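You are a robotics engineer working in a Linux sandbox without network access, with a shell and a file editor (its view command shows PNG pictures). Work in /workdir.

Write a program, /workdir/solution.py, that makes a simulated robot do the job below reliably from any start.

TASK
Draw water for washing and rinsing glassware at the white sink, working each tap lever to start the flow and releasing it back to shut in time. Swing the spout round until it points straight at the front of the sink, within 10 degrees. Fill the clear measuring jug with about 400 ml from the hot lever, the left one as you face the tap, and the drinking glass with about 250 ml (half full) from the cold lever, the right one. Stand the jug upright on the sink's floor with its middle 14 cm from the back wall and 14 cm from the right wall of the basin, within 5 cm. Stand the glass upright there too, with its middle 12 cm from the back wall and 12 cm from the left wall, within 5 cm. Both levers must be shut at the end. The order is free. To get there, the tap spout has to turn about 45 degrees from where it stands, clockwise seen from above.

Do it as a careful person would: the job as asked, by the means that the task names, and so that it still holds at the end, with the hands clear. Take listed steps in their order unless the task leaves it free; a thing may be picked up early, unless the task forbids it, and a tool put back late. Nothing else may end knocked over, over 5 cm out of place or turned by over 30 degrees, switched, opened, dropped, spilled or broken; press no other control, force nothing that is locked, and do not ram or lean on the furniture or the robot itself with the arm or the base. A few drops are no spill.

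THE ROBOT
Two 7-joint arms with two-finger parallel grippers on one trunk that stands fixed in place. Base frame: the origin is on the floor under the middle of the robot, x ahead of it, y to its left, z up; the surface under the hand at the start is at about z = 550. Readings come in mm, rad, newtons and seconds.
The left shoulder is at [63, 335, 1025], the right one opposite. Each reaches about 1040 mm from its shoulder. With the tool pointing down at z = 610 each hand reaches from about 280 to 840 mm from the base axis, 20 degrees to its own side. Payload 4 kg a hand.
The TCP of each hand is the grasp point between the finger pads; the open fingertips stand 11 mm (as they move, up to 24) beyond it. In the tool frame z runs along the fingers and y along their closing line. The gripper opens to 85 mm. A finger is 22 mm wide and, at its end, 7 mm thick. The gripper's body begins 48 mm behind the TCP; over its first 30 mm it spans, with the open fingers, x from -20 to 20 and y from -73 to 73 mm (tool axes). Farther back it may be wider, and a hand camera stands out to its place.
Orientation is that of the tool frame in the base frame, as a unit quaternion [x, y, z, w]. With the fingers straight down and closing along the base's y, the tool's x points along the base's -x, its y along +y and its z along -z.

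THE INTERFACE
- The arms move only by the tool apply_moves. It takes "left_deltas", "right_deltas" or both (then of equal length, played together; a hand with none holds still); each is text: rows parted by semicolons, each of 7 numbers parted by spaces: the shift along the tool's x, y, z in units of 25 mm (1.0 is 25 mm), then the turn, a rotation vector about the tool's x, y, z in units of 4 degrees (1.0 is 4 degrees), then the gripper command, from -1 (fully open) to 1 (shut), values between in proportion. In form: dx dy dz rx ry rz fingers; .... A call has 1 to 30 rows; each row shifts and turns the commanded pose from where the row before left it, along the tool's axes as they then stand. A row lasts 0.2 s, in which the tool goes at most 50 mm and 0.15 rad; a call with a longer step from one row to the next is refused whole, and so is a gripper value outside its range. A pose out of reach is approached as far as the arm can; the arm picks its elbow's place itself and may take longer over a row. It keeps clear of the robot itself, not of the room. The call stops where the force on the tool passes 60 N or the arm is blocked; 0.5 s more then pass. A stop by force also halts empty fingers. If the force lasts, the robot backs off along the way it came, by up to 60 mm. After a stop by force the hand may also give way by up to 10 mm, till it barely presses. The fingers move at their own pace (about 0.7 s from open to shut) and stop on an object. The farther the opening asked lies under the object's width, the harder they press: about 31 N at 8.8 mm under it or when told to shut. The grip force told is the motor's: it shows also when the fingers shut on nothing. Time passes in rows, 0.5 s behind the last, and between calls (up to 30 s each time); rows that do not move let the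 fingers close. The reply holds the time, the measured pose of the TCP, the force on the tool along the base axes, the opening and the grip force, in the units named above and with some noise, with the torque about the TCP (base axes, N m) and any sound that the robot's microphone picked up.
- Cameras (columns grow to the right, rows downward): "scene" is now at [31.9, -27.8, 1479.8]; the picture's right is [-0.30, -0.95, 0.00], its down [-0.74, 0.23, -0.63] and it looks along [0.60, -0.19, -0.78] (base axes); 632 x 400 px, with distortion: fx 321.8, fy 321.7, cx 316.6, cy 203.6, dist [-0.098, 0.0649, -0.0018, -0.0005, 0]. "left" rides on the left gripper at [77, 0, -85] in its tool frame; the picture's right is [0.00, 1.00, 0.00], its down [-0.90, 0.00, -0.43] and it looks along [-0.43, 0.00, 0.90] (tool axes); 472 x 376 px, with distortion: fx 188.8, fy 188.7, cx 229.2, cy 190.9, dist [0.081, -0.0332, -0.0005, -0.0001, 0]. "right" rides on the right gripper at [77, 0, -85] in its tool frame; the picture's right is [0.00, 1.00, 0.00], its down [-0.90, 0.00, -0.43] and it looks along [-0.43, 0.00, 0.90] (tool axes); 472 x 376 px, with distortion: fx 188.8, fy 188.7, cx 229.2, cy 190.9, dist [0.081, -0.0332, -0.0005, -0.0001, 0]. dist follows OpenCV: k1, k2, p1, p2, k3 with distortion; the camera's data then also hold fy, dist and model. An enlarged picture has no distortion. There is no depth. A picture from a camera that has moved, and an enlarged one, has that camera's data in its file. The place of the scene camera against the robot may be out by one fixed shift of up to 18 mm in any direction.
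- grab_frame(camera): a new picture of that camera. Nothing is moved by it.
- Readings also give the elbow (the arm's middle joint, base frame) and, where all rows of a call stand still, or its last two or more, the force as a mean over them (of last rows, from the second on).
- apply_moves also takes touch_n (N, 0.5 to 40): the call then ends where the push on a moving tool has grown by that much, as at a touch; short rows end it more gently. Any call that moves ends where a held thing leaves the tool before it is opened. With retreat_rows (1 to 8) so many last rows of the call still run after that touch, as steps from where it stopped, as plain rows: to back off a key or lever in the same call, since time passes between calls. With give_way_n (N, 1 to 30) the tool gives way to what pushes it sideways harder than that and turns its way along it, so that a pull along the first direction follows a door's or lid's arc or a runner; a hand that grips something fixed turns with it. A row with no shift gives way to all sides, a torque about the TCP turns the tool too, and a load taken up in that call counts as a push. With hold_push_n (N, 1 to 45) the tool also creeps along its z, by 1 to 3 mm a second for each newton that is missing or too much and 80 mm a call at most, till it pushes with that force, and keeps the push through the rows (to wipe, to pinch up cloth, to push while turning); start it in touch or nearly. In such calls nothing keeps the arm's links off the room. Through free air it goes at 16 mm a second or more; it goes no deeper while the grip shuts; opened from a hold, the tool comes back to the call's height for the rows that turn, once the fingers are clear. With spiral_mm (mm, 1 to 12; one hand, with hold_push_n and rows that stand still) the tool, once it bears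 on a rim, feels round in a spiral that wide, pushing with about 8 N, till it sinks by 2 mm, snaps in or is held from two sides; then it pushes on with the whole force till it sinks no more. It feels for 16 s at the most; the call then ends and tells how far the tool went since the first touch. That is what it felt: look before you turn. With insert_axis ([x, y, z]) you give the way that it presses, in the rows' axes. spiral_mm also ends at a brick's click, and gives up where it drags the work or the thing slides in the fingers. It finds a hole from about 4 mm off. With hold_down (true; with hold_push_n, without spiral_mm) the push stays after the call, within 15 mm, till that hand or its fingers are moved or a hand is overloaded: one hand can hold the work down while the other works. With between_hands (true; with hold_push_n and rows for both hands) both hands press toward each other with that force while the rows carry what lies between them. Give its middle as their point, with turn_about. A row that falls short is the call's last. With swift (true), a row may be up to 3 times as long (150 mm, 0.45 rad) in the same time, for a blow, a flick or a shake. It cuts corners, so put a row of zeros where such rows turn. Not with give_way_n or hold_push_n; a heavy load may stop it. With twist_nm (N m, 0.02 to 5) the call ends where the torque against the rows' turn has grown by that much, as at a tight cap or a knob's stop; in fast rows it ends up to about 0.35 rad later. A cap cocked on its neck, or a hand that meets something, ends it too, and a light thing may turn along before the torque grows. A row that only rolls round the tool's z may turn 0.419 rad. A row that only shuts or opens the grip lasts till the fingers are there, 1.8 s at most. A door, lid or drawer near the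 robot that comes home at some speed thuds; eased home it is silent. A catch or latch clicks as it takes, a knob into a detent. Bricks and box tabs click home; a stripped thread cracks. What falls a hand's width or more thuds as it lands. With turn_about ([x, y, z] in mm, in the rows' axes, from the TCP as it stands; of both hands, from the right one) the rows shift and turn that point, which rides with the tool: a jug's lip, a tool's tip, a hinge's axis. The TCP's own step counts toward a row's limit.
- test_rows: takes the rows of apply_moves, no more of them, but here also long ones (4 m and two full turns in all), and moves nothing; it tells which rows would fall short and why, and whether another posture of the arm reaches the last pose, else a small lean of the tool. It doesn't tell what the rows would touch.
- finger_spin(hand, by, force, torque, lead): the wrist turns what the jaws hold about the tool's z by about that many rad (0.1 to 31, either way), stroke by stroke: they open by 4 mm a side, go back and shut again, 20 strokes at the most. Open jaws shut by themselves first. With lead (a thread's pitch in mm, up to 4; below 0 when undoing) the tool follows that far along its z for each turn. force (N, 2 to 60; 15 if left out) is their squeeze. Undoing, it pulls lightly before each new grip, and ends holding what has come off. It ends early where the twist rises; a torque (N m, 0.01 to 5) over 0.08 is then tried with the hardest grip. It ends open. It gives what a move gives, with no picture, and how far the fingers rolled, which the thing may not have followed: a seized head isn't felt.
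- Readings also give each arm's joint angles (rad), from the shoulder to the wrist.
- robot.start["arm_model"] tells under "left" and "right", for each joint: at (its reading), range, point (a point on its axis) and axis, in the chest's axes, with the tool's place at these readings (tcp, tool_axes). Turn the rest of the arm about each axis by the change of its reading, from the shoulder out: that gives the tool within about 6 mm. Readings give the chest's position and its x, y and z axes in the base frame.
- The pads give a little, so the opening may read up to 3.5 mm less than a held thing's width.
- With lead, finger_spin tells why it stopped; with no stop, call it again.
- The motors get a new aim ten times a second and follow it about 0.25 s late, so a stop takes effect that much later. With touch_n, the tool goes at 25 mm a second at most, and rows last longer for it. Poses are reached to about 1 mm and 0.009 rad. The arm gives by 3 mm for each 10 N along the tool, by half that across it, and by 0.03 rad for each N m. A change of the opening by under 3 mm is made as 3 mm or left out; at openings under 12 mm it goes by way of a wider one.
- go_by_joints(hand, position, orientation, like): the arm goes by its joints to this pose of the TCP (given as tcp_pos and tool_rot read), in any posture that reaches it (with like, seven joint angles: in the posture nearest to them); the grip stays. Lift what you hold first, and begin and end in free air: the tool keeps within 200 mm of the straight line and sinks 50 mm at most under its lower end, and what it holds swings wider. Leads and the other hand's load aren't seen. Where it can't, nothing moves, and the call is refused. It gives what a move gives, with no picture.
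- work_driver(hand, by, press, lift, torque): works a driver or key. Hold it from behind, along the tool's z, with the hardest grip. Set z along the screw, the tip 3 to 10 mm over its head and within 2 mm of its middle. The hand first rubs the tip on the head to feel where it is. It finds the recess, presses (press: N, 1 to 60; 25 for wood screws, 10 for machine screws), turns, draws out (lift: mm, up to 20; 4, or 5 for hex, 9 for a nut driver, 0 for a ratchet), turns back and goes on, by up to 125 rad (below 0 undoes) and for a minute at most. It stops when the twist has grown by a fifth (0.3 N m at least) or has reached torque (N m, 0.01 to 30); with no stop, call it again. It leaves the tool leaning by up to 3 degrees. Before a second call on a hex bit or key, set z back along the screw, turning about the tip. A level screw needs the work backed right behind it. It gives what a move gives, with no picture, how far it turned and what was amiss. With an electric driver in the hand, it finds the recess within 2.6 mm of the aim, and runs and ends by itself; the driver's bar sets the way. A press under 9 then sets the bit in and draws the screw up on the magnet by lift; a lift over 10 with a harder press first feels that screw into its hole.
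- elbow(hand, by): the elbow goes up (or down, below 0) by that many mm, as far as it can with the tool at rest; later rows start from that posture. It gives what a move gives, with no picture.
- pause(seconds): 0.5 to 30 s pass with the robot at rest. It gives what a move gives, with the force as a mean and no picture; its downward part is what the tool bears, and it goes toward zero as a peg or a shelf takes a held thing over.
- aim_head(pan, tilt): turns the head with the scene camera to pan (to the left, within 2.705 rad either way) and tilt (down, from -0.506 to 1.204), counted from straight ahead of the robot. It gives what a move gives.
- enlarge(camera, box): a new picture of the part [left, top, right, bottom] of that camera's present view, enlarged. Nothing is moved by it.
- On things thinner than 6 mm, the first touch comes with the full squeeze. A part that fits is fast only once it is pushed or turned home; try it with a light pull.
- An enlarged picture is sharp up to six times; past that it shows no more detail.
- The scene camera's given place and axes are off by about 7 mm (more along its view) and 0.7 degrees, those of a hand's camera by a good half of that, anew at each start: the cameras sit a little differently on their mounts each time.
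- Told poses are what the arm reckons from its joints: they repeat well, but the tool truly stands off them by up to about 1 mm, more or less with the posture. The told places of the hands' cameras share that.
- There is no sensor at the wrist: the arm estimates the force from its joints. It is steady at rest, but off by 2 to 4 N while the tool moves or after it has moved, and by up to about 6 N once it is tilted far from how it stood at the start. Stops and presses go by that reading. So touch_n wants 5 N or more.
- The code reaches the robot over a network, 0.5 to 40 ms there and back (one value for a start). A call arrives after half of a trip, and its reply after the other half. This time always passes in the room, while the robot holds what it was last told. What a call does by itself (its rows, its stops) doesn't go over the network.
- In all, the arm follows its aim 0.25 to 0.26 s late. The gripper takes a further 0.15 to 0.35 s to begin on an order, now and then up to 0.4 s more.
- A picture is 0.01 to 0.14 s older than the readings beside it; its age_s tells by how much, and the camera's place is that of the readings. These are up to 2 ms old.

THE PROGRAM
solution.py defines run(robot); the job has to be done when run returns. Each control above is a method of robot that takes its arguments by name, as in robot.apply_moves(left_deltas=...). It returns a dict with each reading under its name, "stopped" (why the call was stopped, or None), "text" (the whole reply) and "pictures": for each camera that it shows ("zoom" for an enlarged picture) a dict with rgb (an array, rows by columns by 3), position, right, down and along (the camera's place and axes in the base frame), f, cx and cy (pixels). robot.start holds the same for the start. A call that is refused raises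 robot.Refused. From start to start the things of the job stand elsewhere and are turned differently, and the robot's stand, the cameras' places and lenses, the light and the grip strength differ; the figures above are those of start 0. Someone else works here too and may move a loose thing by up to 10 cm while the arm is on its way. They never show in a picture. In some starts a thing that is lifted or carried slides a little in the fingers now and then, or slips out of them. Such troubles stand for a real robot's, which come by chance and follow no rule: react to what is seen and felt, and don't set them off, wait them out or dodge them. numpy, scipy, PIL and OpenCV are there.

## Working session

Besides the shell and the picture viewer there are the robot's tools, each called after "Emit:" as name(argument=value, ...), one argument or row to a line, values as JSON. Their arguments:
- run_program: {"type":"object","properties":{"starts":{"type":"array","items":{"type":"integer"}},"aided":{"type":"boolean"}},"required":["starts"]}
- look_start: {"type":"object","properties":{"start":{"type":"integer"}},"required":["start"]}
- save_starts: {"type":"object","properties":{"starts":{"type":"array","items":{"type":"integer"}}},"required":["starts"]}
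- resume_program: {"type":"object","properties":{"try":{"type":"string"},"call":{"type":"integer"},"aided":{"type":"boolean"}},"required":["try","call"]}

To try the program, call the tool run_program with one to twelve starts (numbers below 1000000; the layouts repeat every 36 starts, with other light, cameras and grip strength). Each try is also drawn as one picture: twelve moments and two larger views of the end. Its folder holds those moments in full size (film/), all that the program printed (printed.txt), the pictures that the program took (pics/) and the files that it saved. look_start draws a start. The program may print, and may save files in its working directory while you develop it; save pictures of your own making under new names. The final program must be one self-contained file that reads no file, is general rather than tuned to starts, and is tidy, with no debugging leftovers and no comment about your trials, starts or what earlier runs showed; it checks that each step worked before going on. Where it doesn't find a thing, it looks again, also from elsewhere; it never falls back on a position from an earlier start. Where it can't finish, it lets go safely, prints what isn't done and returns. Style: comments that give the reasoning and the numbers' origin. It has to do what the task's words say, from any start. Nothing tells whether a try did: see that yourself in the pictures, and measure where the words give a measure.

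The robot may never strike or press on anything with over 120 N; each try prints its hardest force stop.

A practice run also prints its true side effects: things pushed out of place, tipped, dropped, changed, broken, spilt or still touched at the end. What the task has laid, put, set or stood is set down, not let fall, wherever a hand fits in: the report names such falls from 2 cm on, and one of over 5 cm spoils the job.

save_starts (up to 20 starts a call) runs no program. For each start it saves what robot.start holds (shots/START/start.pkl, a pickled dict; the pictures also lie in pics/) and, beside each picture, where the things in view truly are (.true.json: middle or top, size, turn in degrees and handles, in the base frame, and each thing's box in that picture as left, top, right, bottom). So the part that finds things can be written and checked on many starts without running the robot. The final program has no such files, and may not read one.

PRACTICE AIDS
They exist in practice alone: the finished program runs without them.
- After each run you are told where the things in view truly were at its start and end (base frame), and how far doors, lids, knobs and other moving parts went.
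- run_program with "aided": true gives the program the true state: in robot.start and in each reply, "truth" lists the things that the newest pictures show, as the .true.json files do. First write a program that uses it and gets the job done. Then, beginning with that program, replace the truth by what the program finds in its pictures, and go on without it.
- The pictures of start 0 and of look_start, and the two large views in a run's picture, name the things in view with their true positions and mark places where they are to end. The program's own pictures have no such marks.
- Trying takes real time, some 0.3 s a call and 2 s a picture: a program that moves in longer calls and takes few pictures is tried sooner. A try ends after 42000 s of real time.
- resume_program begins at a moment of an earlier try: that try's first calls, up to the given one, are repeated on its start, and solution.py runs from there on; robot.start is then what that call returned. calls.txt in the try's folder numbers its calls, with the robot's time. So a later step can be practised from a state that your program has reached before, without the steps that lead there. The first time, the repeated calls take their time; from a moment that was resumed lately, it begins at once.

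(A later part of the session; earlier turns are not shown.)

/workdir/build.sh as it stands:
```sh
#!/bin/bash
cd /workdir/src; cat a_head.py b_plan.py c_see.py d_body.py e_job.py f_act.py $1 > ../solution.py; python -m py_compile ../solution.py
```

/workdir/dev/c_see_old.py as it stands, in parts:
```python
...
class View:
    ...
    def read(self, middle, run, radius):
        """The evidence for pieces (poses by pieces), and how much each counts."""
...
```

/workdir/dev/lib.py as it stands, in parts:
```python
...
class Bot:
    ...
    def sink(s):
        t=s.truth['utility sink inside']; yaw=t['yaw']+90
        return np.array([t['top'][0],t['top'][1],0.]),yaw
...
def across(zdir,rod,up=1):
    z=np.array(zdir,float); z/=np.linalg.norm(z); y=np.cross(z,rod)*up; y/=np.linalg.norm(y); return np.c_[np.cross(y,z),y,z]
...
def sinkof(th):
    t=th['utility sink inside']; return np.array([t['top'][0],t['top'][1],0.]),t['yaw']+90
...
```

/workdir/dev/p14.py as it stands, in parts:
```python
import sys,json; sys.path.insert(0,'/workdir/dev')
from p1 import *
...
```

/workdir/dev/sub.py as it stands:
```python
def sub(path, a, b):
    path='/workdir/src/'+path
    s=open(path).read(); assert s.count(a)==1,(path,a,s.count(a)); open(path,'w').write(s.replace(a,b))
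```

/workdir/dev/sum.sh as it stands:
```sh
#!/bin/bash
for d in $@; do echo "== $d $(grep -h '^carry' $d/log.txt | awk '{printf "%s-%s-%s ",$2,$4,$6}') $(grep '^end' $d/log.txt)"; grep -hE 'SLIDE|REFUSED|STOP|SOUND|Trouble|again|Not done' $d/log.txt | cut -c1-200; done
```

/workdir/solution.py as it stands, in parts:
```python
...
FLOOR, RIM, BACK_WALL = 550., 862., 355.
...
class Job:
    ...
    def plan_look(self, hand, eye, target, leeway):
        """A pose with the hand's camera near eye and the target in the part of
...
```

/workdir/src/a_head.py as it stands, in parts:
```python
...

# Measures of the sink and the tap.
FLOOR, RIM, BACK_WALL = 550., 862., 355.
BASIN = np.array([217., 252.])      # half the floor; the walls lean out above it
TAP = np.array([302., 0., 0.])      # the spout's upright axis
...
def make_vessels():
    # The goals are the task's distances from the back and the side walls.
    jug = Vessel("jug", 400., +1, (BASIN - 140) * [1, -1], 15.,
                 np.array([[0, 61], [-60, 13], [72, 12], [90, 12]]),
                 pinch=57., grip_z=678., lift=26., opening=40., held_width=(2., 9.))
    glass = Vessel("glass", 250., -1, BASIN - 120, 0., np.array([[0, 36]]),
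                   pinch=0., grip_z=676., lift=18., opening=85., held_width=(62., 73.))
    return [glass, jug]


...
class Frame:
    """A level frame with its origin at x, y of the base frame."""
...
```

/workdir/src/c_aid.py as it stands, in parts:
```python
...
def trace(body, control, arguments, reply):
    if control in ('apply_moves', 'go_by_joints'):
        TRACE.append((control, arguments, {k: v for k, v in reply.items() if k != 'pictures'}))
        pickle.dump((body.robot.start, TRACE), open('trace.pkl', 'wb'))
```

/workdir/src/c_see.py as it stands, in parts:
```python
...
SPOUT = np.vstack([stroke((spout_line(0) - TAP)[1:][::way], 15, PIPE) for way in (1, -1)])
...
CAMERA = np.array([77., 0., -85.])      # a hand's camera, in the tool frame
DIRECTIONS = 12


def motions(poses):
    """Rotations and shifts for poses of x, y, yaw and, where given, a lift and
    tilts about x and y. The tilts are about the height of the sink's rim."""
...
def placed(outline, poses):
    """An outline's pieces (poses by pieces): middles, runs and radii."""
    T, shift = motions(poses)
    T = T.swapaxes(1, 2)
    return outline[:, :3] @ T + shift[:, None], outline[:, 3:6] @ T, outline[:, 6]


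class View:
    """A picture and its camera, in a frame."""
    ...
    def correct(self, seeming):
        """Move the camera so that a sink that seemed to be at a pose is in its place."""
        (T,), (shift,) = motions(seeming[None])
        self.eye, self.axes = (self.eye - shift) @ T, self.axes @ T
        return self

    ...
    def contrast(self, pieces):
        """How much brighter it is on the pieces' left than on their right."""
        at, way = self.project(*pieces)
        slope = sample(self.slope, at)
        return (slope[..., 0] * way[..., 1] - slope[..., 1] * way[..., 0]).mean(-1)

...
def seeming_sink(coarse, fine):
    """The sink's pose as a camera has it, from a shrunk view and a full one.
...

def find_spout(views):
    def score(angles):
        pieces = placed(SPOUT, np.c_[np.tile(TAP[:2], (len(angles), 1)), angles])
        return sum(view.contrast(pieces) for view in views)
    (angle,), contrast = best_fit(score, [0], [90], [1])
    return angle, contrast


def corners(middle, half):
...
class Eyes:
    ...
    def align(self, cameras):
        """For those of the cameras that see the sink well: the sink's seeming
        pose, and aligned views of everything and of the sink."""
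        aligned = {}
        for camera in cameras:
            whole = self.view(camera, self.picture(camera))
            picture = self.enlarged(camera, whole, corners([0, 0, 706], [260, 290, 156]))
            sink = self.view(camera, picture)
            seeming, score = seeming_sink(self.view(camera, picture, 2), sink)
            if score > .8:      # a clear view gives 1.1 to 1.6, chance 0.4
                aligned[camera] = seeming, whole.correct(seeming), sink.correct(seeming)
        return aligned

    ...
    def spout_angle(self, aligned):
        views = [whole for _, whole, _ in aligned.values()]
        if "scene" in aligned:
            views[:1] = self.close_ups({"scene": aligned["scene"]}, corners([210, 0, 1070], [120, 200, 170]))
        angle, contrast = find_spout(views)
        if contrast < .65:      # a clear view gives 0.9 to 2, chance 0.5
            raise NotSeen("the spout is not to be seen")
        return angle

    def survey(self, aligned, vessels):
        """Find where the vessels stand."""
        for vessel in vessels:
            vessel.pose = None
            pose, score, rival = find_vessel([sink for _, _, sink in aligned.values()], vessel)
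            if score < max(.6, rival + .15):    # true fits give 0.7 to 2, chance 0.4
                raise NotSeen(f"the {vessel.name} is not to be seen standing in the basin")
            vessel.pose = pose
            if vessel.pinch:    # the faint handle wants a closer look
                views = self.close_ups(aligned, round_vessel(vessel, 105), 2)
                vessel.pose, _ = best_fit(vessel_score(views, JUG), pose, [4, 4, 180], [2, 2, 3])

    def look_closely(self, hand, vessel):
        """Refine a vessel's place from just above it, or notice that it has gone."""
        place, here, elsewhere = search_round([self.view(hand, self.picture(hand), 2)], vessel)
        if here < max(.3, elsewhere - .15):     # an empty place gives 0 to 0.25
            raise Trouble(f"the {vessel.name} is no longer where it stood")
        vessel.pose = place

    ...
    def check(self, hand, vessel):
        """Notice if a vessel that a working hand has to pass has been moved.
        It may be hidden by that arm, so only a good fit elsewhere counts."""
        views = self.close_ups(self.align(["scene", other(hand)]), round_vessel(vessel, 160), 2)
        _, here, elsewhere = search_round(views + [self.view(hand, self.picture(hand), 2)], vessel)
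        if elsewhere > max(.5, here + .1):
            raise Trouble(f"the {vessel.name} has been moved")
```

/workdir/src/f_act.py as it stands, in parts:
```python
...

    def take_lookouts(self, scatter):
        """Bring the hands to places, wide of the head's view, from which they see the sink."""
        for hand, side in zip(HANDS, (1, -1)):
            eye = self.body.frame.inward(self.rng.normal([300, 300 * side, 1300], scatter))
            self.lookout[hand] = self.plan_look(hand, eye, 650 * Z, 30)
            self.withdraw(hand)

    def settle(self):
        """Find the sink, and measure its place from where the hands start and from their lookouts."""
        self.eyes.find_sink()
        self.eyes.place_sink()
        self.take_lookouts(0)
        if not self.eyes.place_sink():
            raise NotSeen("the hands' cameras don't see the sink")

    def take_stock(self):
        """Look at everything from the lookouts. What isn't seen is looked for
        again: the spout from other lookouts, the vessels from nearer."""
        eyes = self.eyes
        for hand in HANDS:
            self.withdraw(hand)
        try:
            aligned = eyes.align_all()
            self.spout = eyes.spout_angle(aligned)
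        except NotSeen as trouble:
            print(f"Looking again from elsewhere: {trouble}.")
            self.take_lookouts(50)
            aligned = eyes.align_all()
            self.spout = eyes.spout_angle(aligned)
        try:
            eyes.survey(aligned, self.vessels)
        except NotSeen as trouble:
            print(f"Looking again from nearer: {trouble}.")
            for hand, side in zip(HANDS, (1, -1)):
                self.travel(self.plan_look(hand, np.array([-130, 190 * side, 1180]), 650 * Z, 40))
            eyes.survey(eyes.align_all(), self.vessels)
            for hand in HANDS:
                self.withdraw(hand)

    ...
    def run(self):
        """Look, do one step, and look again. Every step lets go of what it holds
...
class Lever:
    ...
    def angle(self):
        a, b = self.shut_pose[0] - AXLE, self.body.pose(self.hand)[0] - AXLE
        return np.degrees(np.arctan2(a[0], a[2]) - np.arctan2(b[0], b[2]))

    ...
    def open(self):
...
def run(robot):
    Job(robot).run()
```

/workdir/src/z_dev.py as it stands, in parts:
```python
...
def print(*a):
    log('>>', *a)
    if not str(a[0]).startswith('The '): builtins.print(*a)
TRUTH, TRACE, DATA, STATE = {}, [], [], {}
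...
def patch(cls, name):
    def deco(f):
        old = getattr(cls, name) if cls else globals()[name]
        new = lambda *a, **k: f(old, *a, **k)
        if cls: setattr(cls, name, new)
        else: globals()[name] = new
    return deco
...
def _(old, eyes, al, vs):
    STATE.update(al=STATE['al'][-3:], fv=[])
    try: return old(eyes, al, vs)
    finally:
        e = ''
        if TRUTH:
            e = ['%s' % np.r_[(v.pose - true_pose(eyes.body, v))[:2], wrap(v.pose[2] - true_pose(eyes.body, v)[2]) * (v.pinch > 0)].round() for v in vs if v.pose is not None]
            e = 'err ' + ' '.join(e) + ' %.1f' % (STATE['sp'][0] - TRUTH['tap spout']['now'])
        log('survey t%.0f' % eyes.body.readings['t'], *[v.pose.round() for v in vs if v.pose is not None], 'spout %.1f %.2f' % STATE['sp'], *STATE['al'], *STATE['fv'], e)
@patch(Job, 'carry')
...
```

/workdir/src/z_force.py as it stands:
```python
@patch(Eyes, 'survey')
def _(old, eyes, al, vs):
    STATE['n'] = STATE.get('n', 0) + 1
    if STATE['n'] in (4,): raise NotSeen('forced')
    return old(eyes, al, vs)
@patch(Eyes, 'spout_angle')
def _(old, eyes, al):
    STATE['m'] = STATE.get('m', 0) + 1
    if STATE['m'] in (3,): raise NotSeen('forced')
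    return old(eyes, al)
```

```bash
cd /workdir && grep -h "^survey" runs/01[4-6]*/log.txt | sed 's/.*spout //' | awk '{print $2}' | sort -n | head -8 | tr '\n' ' '
python - <<'EOF'
import sys; sys.path.insert(0,'/workdir/dev')
from sub import sub
sub('a_head.py', "# Measures of the sink and the tap.\n", "# The measured shape of the sink and its tap, in the sink's own frame.\n")
sub('a_head.py', "    # The goals are the task's distances from the back and the side walls.\n",
"""    # The goals are the task's distances from the back and the side walls. The
    # jug is 120 mm across, too wide for the fingers, so its 6 mm wall is pinched;
    # the glass is 68 mm across. Both are held about 20 mm under their rims.
""")
sub('c_see.py', "            if score > .8:      # a clear view gives 1.1 to 1.6, chance 0.4\n",
                "            if score > 2 * CHANCE:\n")
sub('c_see.py', "        if contrast < .65:      # a clear view gives 0.9 to 2, chance 0.5\n",
                "        if contrast < 1.6 * CHANCE:\n")
sub('c_see.py', "            if score < max(.6, rival + .15):    # true fits give 0.7 to 2, chance 0.4\n",
                "            if score < max(1.5 * CHANCE, rival + MARGIN):\n")
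sub('c_see.py', "        if here < max(.3, elsewhere - .15):     # an empty place gives 0 to 0.25\n",
                "        if here < max(.75 * CHANCE, elsewhere - MARGIN):\n")
sub('c_see.py', "        if elsewhere > max(.5, here + .1):\n", "        if elsewhere > max(1.25 * CHANCE, here + MARGIN):\n")
sub('c_see.py', "DIRECTIONS = 12\n", """DIRECTIONS = 12
# An outline that lies on its edges scores about 1. Among thousands of wrong
# places the best reaches CHANCE, and fits that differ by less than MARGIN tie.
CHANCE, MARGIN = .4, .15
""")
EOF
./build.sh; sed -n '/^class Eyes/,/^class Body/p' solution.py; awk 'length>110' solution.py
```

```text
0.67 0.73 0.75 0.77 0.79 0.79 0.79 0.82 class Eyes:
    """The three cameras. Each long view is aligned on the sink itself, since
    the cameras sit a little off their told places."""

    def __init__(self, body):
        self.body, self.sightings, self.mount = body, [], {}
        for hand in HANDS:
            error, score = mount_error(body.readings["pictures"][hand], body.frame, *body.pose(hand))
            self.mount[hand] = error * (score > 1)

    def view(self, camera, picture, shrink=1):
        shift = self.body.pose(camera)[1] @ self.mount[camera] if camera in HANDS else 0.
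        return View(picture, self.body.frame, shift, shrink)

    def picture(self, camera):
        return self.body.call("grab_frame", camera=camera)["pictures"][camera]

    def enlarged(self, camera, whole, points):
        """The part of a camera's whole view that holds the points, or all of it."""
        at = np.clip(whole.pixels(points), 0, whole.size)
        box = [*at.min(0), *at.max(0)] if np.ptp(at, axis=0).min() > 20 else [0, 0, *whole.size]
        return self.body.call("enlarge", camera=camera, box=[int(v) for v in box])["pictures"]["zoom"]

    def align(self, cameras):
        """For those of the cameras that see the sink well: the sink's seeming
        pose, and aligned views of everything and of the sink."""
        aligned = {}
        for camera in cameras:
            whole = self.view(camera, self.picture(camera))
            picture = self.enlarged(camera, whole, corners([0, 0, 706], [260, 290, 156]))
            sink = self.view(camera, picture)
            seeming, score = seeming_sink(self.view(camera, picture, 2), sink)
            if score > 2 * CHANCE:
                aligned[camera] = seeming, whole.correct(seeming), sink.correct(seeming)
        return aligned

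    def close_ups(self, aligned, points, shrink=1):
        return [self.view(camera, self.enlarged(camera, whole, points), shrink).correct(seeming)
                for camera, (seeming, whole, _) in aligned.items()]

    def find_sink(self):
        """Set the frame from the head's view, turning the head if need be."""
        body = self.body
        for pan in (None, 0., .6, -.6):
            if pan is not None:
                body.call("aim_head", pan=pan, tilt=.85)
            view = View(self.picture("scene"), Frame(), shrink=3)
            pose, _ = best_fit(lambda poses: view.support(placed(SINK, poses))[0],
                               [550, 0, 0], [250, 330, 66], [12, 12, 3])
            body.set_frame(Frame(*pose))
            sight = body.frame.outward(np.array([100, 0, 800])) - view.eye
            body.call("aim_head", pan=float(np.arctan2(sight[1], sight[0])),
                      tilt=float(np.arctan2(-sight[2], np.hypot(*sight[:2]))))
            if self.align(["scene"]):
                return
        raise NotSeen("the sink is not to be seen")

    def place_sink(self):
        """Set the frame by the hands' cameras. Their places are known to a mm
        by the pads, and aligning a view tells its place by the sink."""
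        body = self.body
        for hand, (seeming, whole, _) in self.align(HANDS).items():
            (T,), (shift,) = motions(seeming[None])
            self.sightings.append((body.frame.outward(T @ whole.eye + shift), whole.eye,
                                   body.frame.yaw + seeming[2]))
        if self.sightings:
            by_base, by_sink, yaw = (np.mean(column, 0) for column in zip(*self.sightings))
            body.set_frame(Frame(*(by_base - spin(Z, yaw) @ by_sink)[:2], yaw))
        return bool(self.sightings)

    def align_all(self):
        aligned = self.align(["scene", *HANDS])
        if len(aligned) < 2:
            raise NotSeen("the sink is hidden")
        return aligned

    def spout_angle(self, aligned):
        views = [whole for _, whole, _ in aligned.values()]
        if "scene" in aligned:
            views[:1] = self.close_ups({"scene": aligned["scene"]}, corners([210, 0, 1070], [120, 200, 170]))
        angle, contrast = find_spout(views)
        if contrast < 1.6 * CHANCE:
            raise NotSeen("the spout is not to be seen")
        return angle

    def survey(self, aligned, vessels):
        """Find where the vessels stand."""
        for vessel in vessels:
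            vessel.pose = None
            pose, score, rival = find_vessel([sink for _, _, sink in aligned.values()], vessel)
            if score < max(1.5 * CHANCE, rival + MARGIN):
                raise NotSeen(f"the {vessel.name} is not to be seen standing in the basin")
            vessel.pose = pose
            if vessel.pinch:    # the faint handle wants a closer look
                views = self.close_ups(aligned, round_vessel(vessel, 105), 2)
                vessel.pose, _ = best_fit(vessel_score(views, JUG), pose, [4, 4, 180], [2, 2, 3])

    def look_closely(self, hand, vessel):
        """Refine a vessel's place from just above it, or notice that it has gone."""
        place, here, elsewhere = search_round([self.view(hand, self.picture(hand), 2)], vessel)
        if here < max(.75 * CHANCE, elsewhere - MARGIN):
            raise Trouble(f"the {vessel.name} is no longer where it stood")
        vessel.pose = place

    def slide(self, hand, vessel):
        """How far a held vessel has sunk in the fingers, which neither their
        opening nor the force shows. It is told by its rim and its foot."""
        (taken_at, taken_axes), (p, R) = vessel.grasp, self.body.pose(hand)
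        T = R @ taken_axes.T
        x, y, z = p + T @ ([*vessel.pose[:2], taken_at[2]] - taken_at)
        yaw, lift = vessel.pose[2] + np.degrees(np.arctan2(T[1, 0], T[0, 0])), z - taken_at[2]
        outline = JUG if vessel.pinch else GLASS
        score = vessel_score([self.view(hand, self.picture(hand))], outline[outline[:, 5] == 0])
        tried = lattice([x, y, yaw, lift / 2], [4.5, 4.5, 0, lift / 2 + 6], [1.5, 1.5, 1, 1])
        slides = lift - tried[:, 3]
        # Other lines can pass for the faint rim, so a long slide has to fit clearly better.
        return slides[np.argmax(scores(score, tried) - .006 * np.abs(slides))]

    def check(self, hand, vessel):
        """Notice if a vessel that a working hand has to pass has been moved.
        It may be hidden by that arm, so only a good fit elsewhere counts."""
        views = self.close_ups(self.align(["scene", other(hand)]), round_vessel(vessel, 160), 2)
        _, here, elsewhere = search_round(views + [self.view(hand, self.picture(hand), 2)], vessel)
        if elsewhere > max(1.25 * CHANCE, here + MARGIN):
            raise Trouble(f"the {vessel.name} has been moved")


# ----------------------------------------------------------------- the robot

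class Body:
```

```bash
cd /workdir && grep "^survey" runs/01[4-6]*/log.txt | awk '{for(i=1;i<=NF;i++) if($i=="spout") print $(i+2), $1, $2, $(i+1), $NF}' | sort -n | head -14; ls runs/016_start216/pics | grep png | head -24 | tr '\n' ' '
```

```text
0.67 runs/015_start209/log.txt:survey t363 -1.0 -1.0
0.73 runs/015_start209/log.txt:survey t226 -1.6 -1.6
0.75 runs/015_start214/log.txt:survey t296 1.1 0.4
0.77 runs/016_start216/log.txt:survey t89 -0.4 -0.6
0.79 runs/015_start209/log.txt:survey t88 0.4 0.4
0.79 runs/015_start214/log.txt:survey t442 1.1 0.4
0.79 runs/016_start216/log.txt:survey t368 -0.5 -0.7
0.82 runs/014_start203/log.txt:survey t351 -1.0 -0.8
0.82 runs/016_start216/log.txt:survey t226 -0.4 -0.6
0.83 runs/015_start214/log.txt:survey t86 1.0 0.3
0.84 runs/015_start214/log.txt:survey t165 1.1 0.4
0.84 runs/016_start225/log.txt:survey t272 0.9 0.8
0.87 runs/014_start203/log.txt:survey t210 -0.9 -0.7
0.91 runs/016_start225/log.txt:survey t410 -0.5 -0.6
000_left.png 000_right.png 000_scene.png 001_scene.png 004_scene.png 005_zoom.png 006_left.png 007_zoom.png 008_right.png 010_zoom.png 023_left.png 024_zoom.png 025_right.png 026_zoom.png 027_scene.png 028_zoom.png 029_left.png 030_zoom.png 031_right.png 033_zoom.png 034_zoom.png 036_zoom.png 037_zoom.png 038_zoom.png 
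```

```bash
cd /workdir && python - <<'EOF'
import sys; sys.path.insert(0,'/workdir/dev')
from sub import sub
sub('c_see.py', "contrast < 1.6 * CHANCE", "contrast < 1.25 * CHANCE")
EOF
./build.sh "z_dev.py z_force.py"
```

```text
(no output)
```

Emit:
run_program(
  starts=[245,250,252,266,268,276,281,286],
  aided=true,
)

```text
start 245: the program ran to its end; ended at 490 s after 342 calls; force stops 0; side effects: none; picture: runs/018_start245/film.png
truly, at the start (base frame, mm): tap spout middle [690.0, -5.0, 1130.0], turned to 45.0 degrees (shut 0.0, open 60.0); measuring jug middle [456.0, -98.0, 622.0], turned 4.0 degrees; utility sink inside top [443.0, 50.0, 550.0], turned -90.0 degrees; drinking glass middle [426.0, 139.0, 624.0], turned 33.0 degrees
truly, at the end (base frame, mm): tap spout middle [667.0, 49.0, 1130.0], turned to 0.5 degrees (shut 0.0, open 60.0); measuring jug middle [522.0, -61.0, 622.0], turned -6.0 degrees; utility sink inside top [443.0, 50.0, 550.0], turned -90.0 degrees; drinking glass middle [544.0, 181.0, 624.0], turned -39.0 degrees
truly, parts that move: tap spout turns from 0 (shut) to 60 (open) degrees: 45 at the start, 0.5 to 45 on the way, 0.5 at the end; hot tap turns from 0 (shut) to 85 (open) degrees: 0 at the start, 0 to 19.7 on the way, -0 at the end; cold tap turns from 0 (shut) to 85 (open) degrees: 0 at the start, 0 to 20.6 on the way, -0 at the end
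Looking again from elsewhere: forced.
Trouble: the jug is no longer where it stood.
Looking again from nearer: forced.
Done.

start 250: the program ran to its end; ended at 572 s after 377 calls; force stops 0; side effects: none; picture: runs/018_start250/film.png
truly, at the start (base frame, mm): tap spout middle [690.0, -5.0, 1130.0], turned to 45.0 degrees (shut 0.0, open 60.0); measuring jug middle [529.0, 38.0, 622.0], turned -95.0 degrees; utility sink inside top [443.0, 50.0, 550.0], turned -90.0 degrees; drinking glass middle [339.0, 160.0, 624.0], turned 144.0 degrees
truly, at the end (base frame, mm): tap spout middle [667.0, 50.0, 1130.0], turned to 0.1 degrees (shut 0.0, open 60.0); measuring jug middle [525.0, -60.0, 622.0], turned 1.0 degrees; utility sink inside top [443.0, 50.0, 550.0], turned -90.0 degrees; drinking glass middle [542.0, 182.0, 624.0], turned 89.0 degrees
truly, parts that move: tap spout turns from 0 (shut) to 60 (open) degrees: 45 at the start, 0.1 to 45.2 on the way, 0.1 at the end; hot tap turns from 0 (shut) to 85 (open) degrees: 0 at the start, 0 to 21.1 on the way, -0 at the end; cold tap turns from 0 (shut) to 85 (open) degrees: 0 at the start, 0 to 19.5 on the way, -0 at the end
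Trouble: the jug is no longer where it stood.
Looking again from elsewhere: forced.
Looking again from nearer: forced.
Done.

start 252: the program ran to its end; ended at 465 s after 317 calls; force stops 0; side effects: none; picture: runs/018_start252/film.png
truly, at the start (base frame, mm): tap spout middle [690.0, -105.0, 1130.0], turned to 45.0 degrees (shut 0.0, open 60.0); measuring jug middle [309.0, -99.0, 622.0], turned 4.0 degrees; utility sink inside top [443.0, -50.0, 550.0], turned -90.0 degrees; drinking glass middle [460.0, 116.0, 624.0], turned 58.0 degrees
truly, at the end (base frame, mm): tap spout middle [667.0, -50.0, 1130.0], turned to 0.1 degrees (shut 0.0, open 60.0); measuring jug middle [523.0, -158.0, 622.0], turned -142.0 degrees; utility sink inside top [443.0, -50.0, 550.0], turned -90.0 degrees; drinking glass middle [542.0, 78.0, 624.0], turned 55.0 degrees
truly, parts that move: tap spout turns from 0 (shut) to 60 (open) degrees: 45 at the start, 0.1 to 45 on the way, 0.1 at the end; cold tap turns from 0 (shut) to 85 (open) degrees: 0 at the start, 0 to 21 on the way, -0 at the end; hot tap turns from 0 (shut) to 85 (open) degrees: 0 at the start, 0 to 21.3 on the way, -0 at the end
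Looking again from elsewhere: forced.
Trouble: the jug is no longer where it stood.
Looking again from nearer: forced.
Done.

start 266: the program ran to its end; ended at 459 s after 302 calls; force stops 0; side effects: none; picture: runs/018_start266/film.png
truly, at the start (base frame, mm): tap spout middle [732.0, -103.0, 1130.0], turned to 45.0 degrees (shut 0.0, open 60.0); measuring jug middle [566.0, 185.0, 622.0], turned -24.0 degrees; utility sink inside top [596.0, 111.0, 550.0], turned -135.0 degrees; drinking glass middle [760.0, 133.0, 624.0], turned 18.0 degrees
truly, at the end (base frame, mm): tap spout middle [754.0, -49.0, 1130.0], turned to 1.0 degrees (shut 0.0, open 60.0); measuring jug middle [573.0, -27.0, 622.0], turned -100.0 degrees; utility sink inside top [596.0, 111.0, 550.0], turned -135.0 degrees; drinking glass middle [761.0, 130.0, 624.0], turned 13.0 degrees
truly, parts that move: tap spout turns from 0 (shut) to 60 (open) degrees: 45 at the start, 1 to 45 on the way, 1 at the end; cold tap turns from 0 (shut) to 85 (open) degrees: 0 at the start, 0 to 19 on the way, -0 at the end; hot tap turns from 0 (shut) to 85 (open) degrees: 0 at the start, 0 to 20.3 on the way, 0 at the end
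Looking again from elsewhere: forced.
Looking again from nearer: forced.
Done.

start 268: the program ran to its end; ended at 540 s after 375 calls; force stops 0; side effects: none; picture: runs/018_start268/film.png
truly, at the start (base frame, mm): tap spout middle [810.0, 25.0, 1130.0], turned to 45.0 degrees (shut 0.0, open 60.0); measuring jug middle [754.0, -84.0, 622.0], turned -3.0 degrees; utility sink inside top [596.0, -111.0, 550.0], turned -45.0 degrees; drinking glass middle [583.0, -12.0, 624.0], turned -62.0 degrees
truly, at the end (base frame, mm): tap spout middle [755.0, 47.0, 1130.0], turned to 0.4 degrees (shut 0.0, open 60.0); measuring jug middle [731.0, -135.0, 622.0], turned -61.0 degrees; utility sink inside top [596.0, -111.0, 550.0], turned -45.0 degrees; drinking glass middle [572.0, 53.0, 624.0], turned -31.0 degrees
truly, parts that move: tap spout turns from 0 (shut) to 60 (open) degrees: 45 at the start, 0.4 to 45.1 on the way, 0.4 at the end; cold tap turns from 0 (shut) to 85 (open) degrees: 0 at the start, 0 to 20.7 on the way, 0 at the end; hot tap turns from 0 (shut) to 85 (open) degrees: 0 at the start, 0 to 20.8 on the way, 0 at the end
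Looking again from elsewhere: forced.
Trouble: the glass has slid 11 mm in the fingers.
Looking again from nearer: forced.
Done.

start 276: the program ran to its end; ended at 431 s after 303 calls; force stops 0; side effects: none; picture: runs/018_start276/film.png
truly, at the start (base frame, mm): tap spout middle [810.0, 95.0, 1130.0], turned to 45.0 degrees (shut 0.0, open 60.0); measuring jug middle [509.0, -150.0, 622.0], turned -69.0 degrees; utility sink inside top [596.0, -40.0, 550.0], turned -45.0 degrees; drinking glass middle [654.0, 151.0, 624.0], turned 6.0 degrees
truly, at the end (base frame, mm): tap spout middle [754.0, 118.0, 1130.0], turned to -0.2 degrees (shut 0.0, open 60.0); measuring jug middle [731.0, -66.0, 622.0], turned -156.0 degrees; utility sink inside top [596.0, -40.0, 550.0], turned -45.0 degrees; drinking glass middle [572.0, 122.0, 624.0], turned 32.0 degrees
truly, parts that move: tap spout turns from 0 (shut) to 60 (open) degrees: 45 at the start, -0.2 to 45.4 on the way, -0.2 at the end; cold tap turns from 0 (shut) to 85 (open) degrees: 0 at the start, 0 to 20.1 on the way, 0 at the end; hot tap turns from 0 (shut) to 85 (open) degrees: 0 at the start, 0 to 19.2 on the way, -0 at the end
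Looking again from elsewhere: forced.
Looking again from nearer: forced.
Done.

start 281: the program ran to its end; ended at 466 s after 320 calls; force stops 0; side effects: none; picture: runs/018_start281/film.png
truly, at the start (base frame, mm): tap spout middle [690.0, -5.0, 1130.0], turned to 45.0 degrees (shut 0.0, open 60.0); measuring jug middle [456.0, -98.0, 622.0], turned 4.0 degrees; utility sink inside top [443.0, 50.0, 550.0], turned -90.0 degrees; drinking glass middle [426.0, 139.0, 624.0], turned 33.0 degrees
truly, at the end (base frame, mm): tap spout middle [667.0, 50.0, 1130.0], turned to 0.1 degrees (shut 0.0, open 60.0); measuring jug middle [520.0, -61.0, 622.0], turned 28.0 degrees; utility sink inside top [443.0, 50.0, 550.0], turned -90.0 degrees; drinking glass middle [541.0, 183.0, 624.0], turned 15.0 degrees
truly, parts that move: tap spout turns from 0 (shut) to 60 (open) degrees: 45 at the start, 0.1 to 45.2 on the way, 0.1 at the end; cold tap turns from 0 (shut) to 85 (open) degrees: 0 at the start, 0 to 20.4 on the way, -0 at the end; hot tap turns from 0 (shut) to 85 (open) degrees: 0 at the start, 0 to 20.6 on the way, -0 at the end
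Looking again from elsewhere: forced.
Trouble: the spout is not to be seen.
Looking again from elsewhere: the spout is not to be seen.
Looking again from nearer: forced.
Done.

start 286: the program ran to its end; ended at 503 s after 343 calls; force stops 0; side effects: none; picture: runs/018_start286/film.png
truly, at the start (base frame, mm): tap spout middle [690.0, -5.0, 1130.0], turned to 45.0 degrees (shut 0.0, open 60.0); measuring jug middle [529.0, 38.0, 622.0], turned -95.0 degrees; utility sink inside top [443.0, 50.0, 550.0], turned -90.0 degrees; drinking glass middle [339.0, 160.0, 624.0], turned 144.0 degrees
truly, at the end (base frame, mm): tap spout middle [667.0, 49.0, 1130.0], turned to 0.6 degrees (shut 0.0, open 60.0); measuring jug middle [527.0, -60.0, 622.0], turned -167.0 degrees; utility sink inside top [443.0, 50.0, 550.0], turned -90.0 degrees; drinking glass middle [542.0, 181.0, 624.0], turned 81.0 degrees
truly, parts that move: tap spout turns from 0 (shut) to 60 (open) degrees: 45 at the start, 0.6 to 45 on the way, 0.6 at the end; hot tap turns from 0 (shut) to 85 (open) degrees: 0 at the start, 0 to 19.5 on the way, -0 at the end; cold tap turns from 0 (shut) to 85 (open) degrees: 0 at the start, 0 to 19.6 on the way, -0 at the end
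Looking again from elsewhere: forced.
Looking again from nearer: forced.
Done.
```

```bash
cd /workdir; dev/sum.sh runs/018* | grep -v forced; grep -h -B2 "no longer" runs/018*/log.txt | grep round; grep -h -B1 "has slid" runs/018*/log.txt | grep hang; grep -E "^survey|>>" runs/018_start281/log.txt | cut -c1-150; grep -E "^survey" runs/018_start245/log.txt | cut -c1-150; python dev/lev.py 'runs/018*'
```

```text
== runs/018_start245 glass-fill-2.5 jug-fill-2.6 jug-fill-2.4  end t468 real 1158
>> Trouble: the jug is no longer where it stood.
== runs/018_start250 jug-shift-2.0 jug-shift-1.9 glass-fill-2.3 jug-fill-2.8  end t550 real 1437
>> Trouble: the jug is no longer where it stood.
== runs/018_start252 glass-fill-2.1 jug-fill-3.5 jug-fill-3.0  end t443 real 1157
>> Trouble: the jug is no longer where it stood.
== runs/018_start266 glass-fill-2.6 jug-fill-2.4  end t450 real 1075
== runs/018_start268 jug-shift-2.2 glass-fill-2.3 jug-fill-3.2 glass-shift-0.4  end t519 real 1197
  SLIDE t224 glass apply_moves rel [3.2 0.6 4.1 1. ] foot [563.0, 712.0] tilt 1 w 66.8
  SLIDE t286 glass apply_moves rel [ 2.6 -0.9  4.1  0. ] foot [558.0, 707.0] tilt 1 w 66.8
>> Trouble: the glass has slid 11 mm in the fingers.
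== runs/018_start276 glass-fill-2.6 jug-fill-2.7  end t423 real 1022
== runs/018_start281 glass-fill-2.0 jug-fill-2.6  end t458 real 1132
>> Trouble: the spout is not to be seen.
>> Looking again from elsewhere: the spout is not to be seen.
== runs/018_start286 jug-shift-2.0 glass-fill-2.2 jug-fill-2.7  end t482 real 1205
  REFUSED t155 go_by_joints was refused: it found no way there; nothing moved {'hand': 'right', 'position': [106.27, -462.14, 1113.35], 'orientation': [0.88, 0.24, -0.42, -0.01], 'like': [1.01, -0.09,
  round jug 1 0.01/0.61 [-19. -57.]
  round jug 1 0.48/0.68 [-1.  2.]
  round jug 1 0.01/0.92 [-47.  62.]
  hang -3/0 -3/-0 -3/0 -3/-0 -3/-0 -3/0 2/5 3/5 3/6 3/4 3/5 2/4 11/10
survey t32 [-18.  90.   0.] [  -4. -148.    3.] spout 44.9 1.37 1.5 1.4 1.3 1.87/0.52 1.06/0.42 err [ 1.  0. -0.] [-1.  1. -1.] -0.1
survey t87 [-17.  90.   0.] [  -4. -148.    3.] spout -0.6 1.34 1.5 1.4 1.3 1.88/0.51 1.06/0.40 err [ 1.  1. -0.] [-1.  1. -1.] -0.7
>> The glass holds about 243 ml.
>> Looking again from elsewhere: forced.
>> Trouble: the spout is not to be seen.
>> Looking again from elsewhere: the spout is not to be seen.
survey t267 [ 97. 131.   0.] [  -5. -148.    2.] spout -0.4 1.36 1.5 1.5 1.4 1.43/0.38 1.05/0.35 err [ 1. -2. -0.] [-2.  1. -2.] -0.5
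>> The jug holds about 395 ml.
>> Looking again from nearer: forced.
survey t438 [ 97. 132.   0.] [  62. -119.   28.] spout -0.4 1.32 1.4 1.1 1.0 1.43/0.32 0.98/0.57 err [ 1. -2. -0.] [ 0. -1. -0.] -0.5
>> Done.
survey t32 [-18.  89.   0.] [  -5. -148.    3.] spout 44.6 1.33 1.5 1.4 1.5 2.11/0.51 1.12/0.41 err [ 3. -1. -0.] [-1.  0. -2.] -0.4
survey t86 [-18.  89.   0.] [  -5. -148.    2.] spout 1.0 0.78 1.5 1.4 1.5 2.15/0.53 1.12/0.43 err [ 3. -1. -0.] [-1.  0. -2.] 0.5
survey t238 [100. 132.   0.] [  -6. -149.    3.] spout 0.9 1.08 1.6 1.5 1.5 1.42/0.41 1.09/0.35 err [ 3. -1.  0.] [-2. -1. -1.] 0.4
survey t309 [101. 131.   0.] [  10. -100.    3.] spout 0.8 1.18 1.4 1.1 0.9 1.70/0.39 1.15/0.37 err [ 3. -2.  0.] [ 1. -1. -0.] 0.2
survey t468 [100. 131.   0.] [  61. -110.   -5.] spout -0.6 1.17 1.6 1.5 1.5 1.47/0.35 1.03/0.33 err [ 3. -1.  0.] [-1. -2.  0.] -1.1
018_start245 | glass level 76 r 34 (0.16) = 252 ml, reckoned 250 | jug level 60 r 52 (0.13) = 402 ml, reckoned 402
018_start250 | glass level 72 r 34 (0.16) = 237 ml, reckoned 246 | jug level 58 r 52 (0.15) = 390 ml, reckoned 397
018_start252 | glass level 74 r 35 (0.14) = 242 ml, reckoned 253 | jug level 58 r 52 (0.11) = 386 ml, reckoned 401
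018_start266 | glass level 77 r 34 (0.16) = 254 ml, reckoned 253 | jug level 61 r 51 (0.12) = 409 ml, reckoned 404
018_start268 | glass level 74 r 34 (0.16) = 242 ml, reckoned 245 | jug level 60 r 51 (0.13) = 402 ml, reckoned 404
018_start276 | glass level 72 r 34 (0.11) = 238 ml, reckoned 249 | jug level 59 r 52 (0.10) = 395 ml, reckoned 400
018_start281 | glass level 73 r 34 (0.15) = 241 ml, reckoned 243 | jug level 58 r 52 (0.13) = 386 ml, reckoned 395
018_start286 | glass level 74 r 34 (0.13) = 245 ml, reckoned 254 | jug level 58 r 52 (0.12) = 384 ml, reckoned 403
```

```bash
cd /workdir && cat > dev/p15.py <<'EOF'
import sys,json,os; sys.path.insert(0,'/workdir/dev')
from p1 import *
from multiprocessing import Pool
def load(f):
    p=json.load(open(f)); p['rgb']=cv2.imread(f[:-4]+'png')[...,::-1]; return p
def job(run):
    st,T=pickle.load(open(run+'/trace.pkl','rb')); th={t['name']:t for t in st['truth']}
    O,yaw=sinkof(th); F=Frame(O[0],O[1],yaw); out=[]
    fs=sorted(glob.glob(run+'/pics/*.json')); k=[f.split('_')[-1][:-5] for f in fs]; new=run.split('/')[1]>='018'
    for i in range(8,len(fs)-20):
        if k[i:i+7]!=['scene','zoom','left','zoom','right','zoom','zoom']: continue
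        if not new and k[i+7:i+10]!=['zoom']*3: continue
        vs=[]
        for j in (0,2,4):
            z=load(fs[i+j+1]); s,q=seeming_sink(View(z,F,0,2),View(z,F))
            vs.append(View(load(fs[i+(6 if new else 9)] if j==0 else fs[i+j]),F).correct(s))
        A=np.arange(-90,91.); P=placed(SPOUT,np.c_[np.tile(TAP[:2],(len(A),1)),A]); C=np.array([v.contrast(P) for v in vs]); c=C.sum(0); b=c.argmax()
        a0=min((0,45),key=lambda a:abs(a-A[b])); t=np.flatnonzero(np.abs(A-a0)<3); t=t[c[t].argmax()]
        out.append((c[b],'%s %4.0f %.2f rival %.2f  views at truth %s'%(fs[i][5:-11],A[b],c[b],c[np.abs(A-A[b])>10].max(),C[:,t].round(2))))
    return out
if __name__=='__main__':
    with Pool(4) as P: R=sum(P.map(job,sorted(sum([glob.glob(p) for p in sys.argv[1:]],[]))),[])
    print(len(R))
    for r in sorted(R)[:28]: print(r[1])
EOF
time OMP_NUM_THREADS=1 python dev/p15.py 'runs/018*' 'runs/015_start2[01][49]' 'runs/016_start216' 'runs/017_start2[34]0'
```

```text
77
018_start245/pics/232    0 0.08 rival 0.04  views at truth [0.   0.02 0.06]
018_start281/pics/332   -1 0.09 rival 0.05  views at truth [0.   0.03 0.05]
018_start250/pics/172   25 0.10 rival 0.10  views at truth [ 0.    0.   -0.02]
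018_start286/pics/241    0 0.11 rival 0.07  views at truth [0.   0.03 0.08]
018_start252/pics/214  -21 0.15 rival 0.14  views at truth [0.   0.05 0.09]
018_start276/pics/315  -12 0.20 rival 0.17  views at truth [0.   0.13 0.04]
018_start268/pics/235  -23 0.22 rival 0.14  views at truth [0.   0.14 0.  ]
018_start266/pics/314  -75 0.28 rival 0.26  views at truth [0.   0.02 0.18]
017_start230/pics/030   26 0.33 rival 0.26  views at truth [0.26 0.   0.  ]
017_start240/pics/079  -36 0.35 rival 0.24  views at truth [ 0.22 -0.01 -0.  ]
017_start240/pics/028   33 0.39 rival 0.35  views at truth [0.26 0.03 0.  ]
018_start281/pics/192   -3 0.42 rival 0.24  views at truth [0.34 0.   0.05]
018_start281/pics/185   -3 0.49 rival 0.22  views at truth [0.36 0.   0.05]
016_start216/pics/060   -2 0.63 rival 0.22  views at truth [0.5  0.01 0.12]
018_start252/pics/056   -2 0.64 rival 0.36  views at truth [0.41 0.13 0.09]
018_start286/pics/125    0 0.65 rival 0.23  views at truth [0.31 0.   0.34]
016_start216/pics/288   -1 0.67 rival 0.27  views at truth [0.26 0.05 0.36]
016_start216/pics/175    0 0.67 rival 0.23  views at truth [0.18 0.08 0.41]
015_start209/pics/152    0 0.69 rival 0.42  views at truth [0.28 0.08 0.33]
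018_start286/pics/232    0 0.70 rival 0.25  views at truth [0.35 0.   0.35]
015_start209/pics/242   -1 0.70 rival 0.41  views at truth [0.22 0.05 0.44]
015_start209/pics/060    0 0.70 rival 0.40  views at truth [0.26 0.08 0.37]
018_start286/pics/359    0 0.71 rival 0.30  views at truth [0.34 0.   0.37]
015_start214/pics/279    1 0.76 rival 0.41  views at truth [0.42 0.07 0.27]
015_start214/pics/189    1 0.77 rival 0.42  views at truth [0.46 0.07 0.24]
018_start250/pics/060   -1 0.79 rival 0.40  views at truth [0.31 0.07 0.41]
015_start214/pics/109    1 0.80 rival 0.44  views at truth [0.43 0.07 0.29]
015_start214/pics/061    1 0.80 rival 0.46  views at truth [0.43 0.08 0.29]
real	5m50.948s
user	10m29.284s
sys	0m46.987s
```

```bash
cd /workdir && python - <<'EOF'
import sys; sys.path.insert(0,'/workdir/dev')
from sub import sub
sub('c_see.py', '''def find_spout(views):
    def score(angles):''', '''def find_spout(views):
    """The spout's best angle, its score, and the score of the best rival angle."""
    def score(angles):''')
sub('c_see.py', '''    return angle, contrast

''', '''    return angle, contrast, score(angle + np.r_[-90:-10, 11:91]).max()

''')
sub('c_see.py', '''        angle, contrast = find_spout(views)
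        if contrast < 1.25 * CHANCE:''', '''        angle, score, rival = find_spout(views)
        if score < max(1.25 * CHANCE, rival + MARGIN):''')
sub('f_act.py', '''    def take_lookouts(self, scatter):
        """Bring the hands to places, wide of the head's view, from which they see the sink."""''',
'''    def take_lookouts(self, height, scatter):
        """Bring the hands to places wide of the head's view, looking at a height in the basin."""''')
sub('f_act.py', "self.plan_look(hand, eye, 650 * Z, 30)", "self.plan_look(hand, eye, height * Z, 30)")
sub('f_act.py', "self.take_lookouts(0)", "self.take_lookouts(650, 0)")
sub('f_act.py', "self.take_lookouts(50)", "self.take_lookouts(RIM, 40)")
sub('z_dev.py', "'spout %.1f %.2f' % STATE['sp']", "'spout %.1f %.2f|%.2f' % STATE['sp']")
s=open('/workdir/src/z_force.py').read()
open('/workdir/src/z_force.py','w').write(s[s.index("@patch(Eyes, 'spout_angle')"):].replace('(3,)','(2,)'))
EOF
./build.sh "z_dev.py z_force.py"; grep -n "def find_spout" -A9 solution.py
```

```text
650:def find_spout(views):
651-    """The spout's best angle, its score, and the score of the best rival angle."""
652-    def score(angles):
653-        pieces = placed(SPOUT, np.c_[np.tile(TAP[:2], (len(angles), 1)), angles])
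654-        return sum(view.contrast(pieces) for view in views)
655-    (angle,), contrast = best_fit(score, [0], [90], [1])
656-    return angle, contrast, score(angle + np.r_[-90:-10, 11:91]).max()
657-
658-
659-def corners(middle, half):
```

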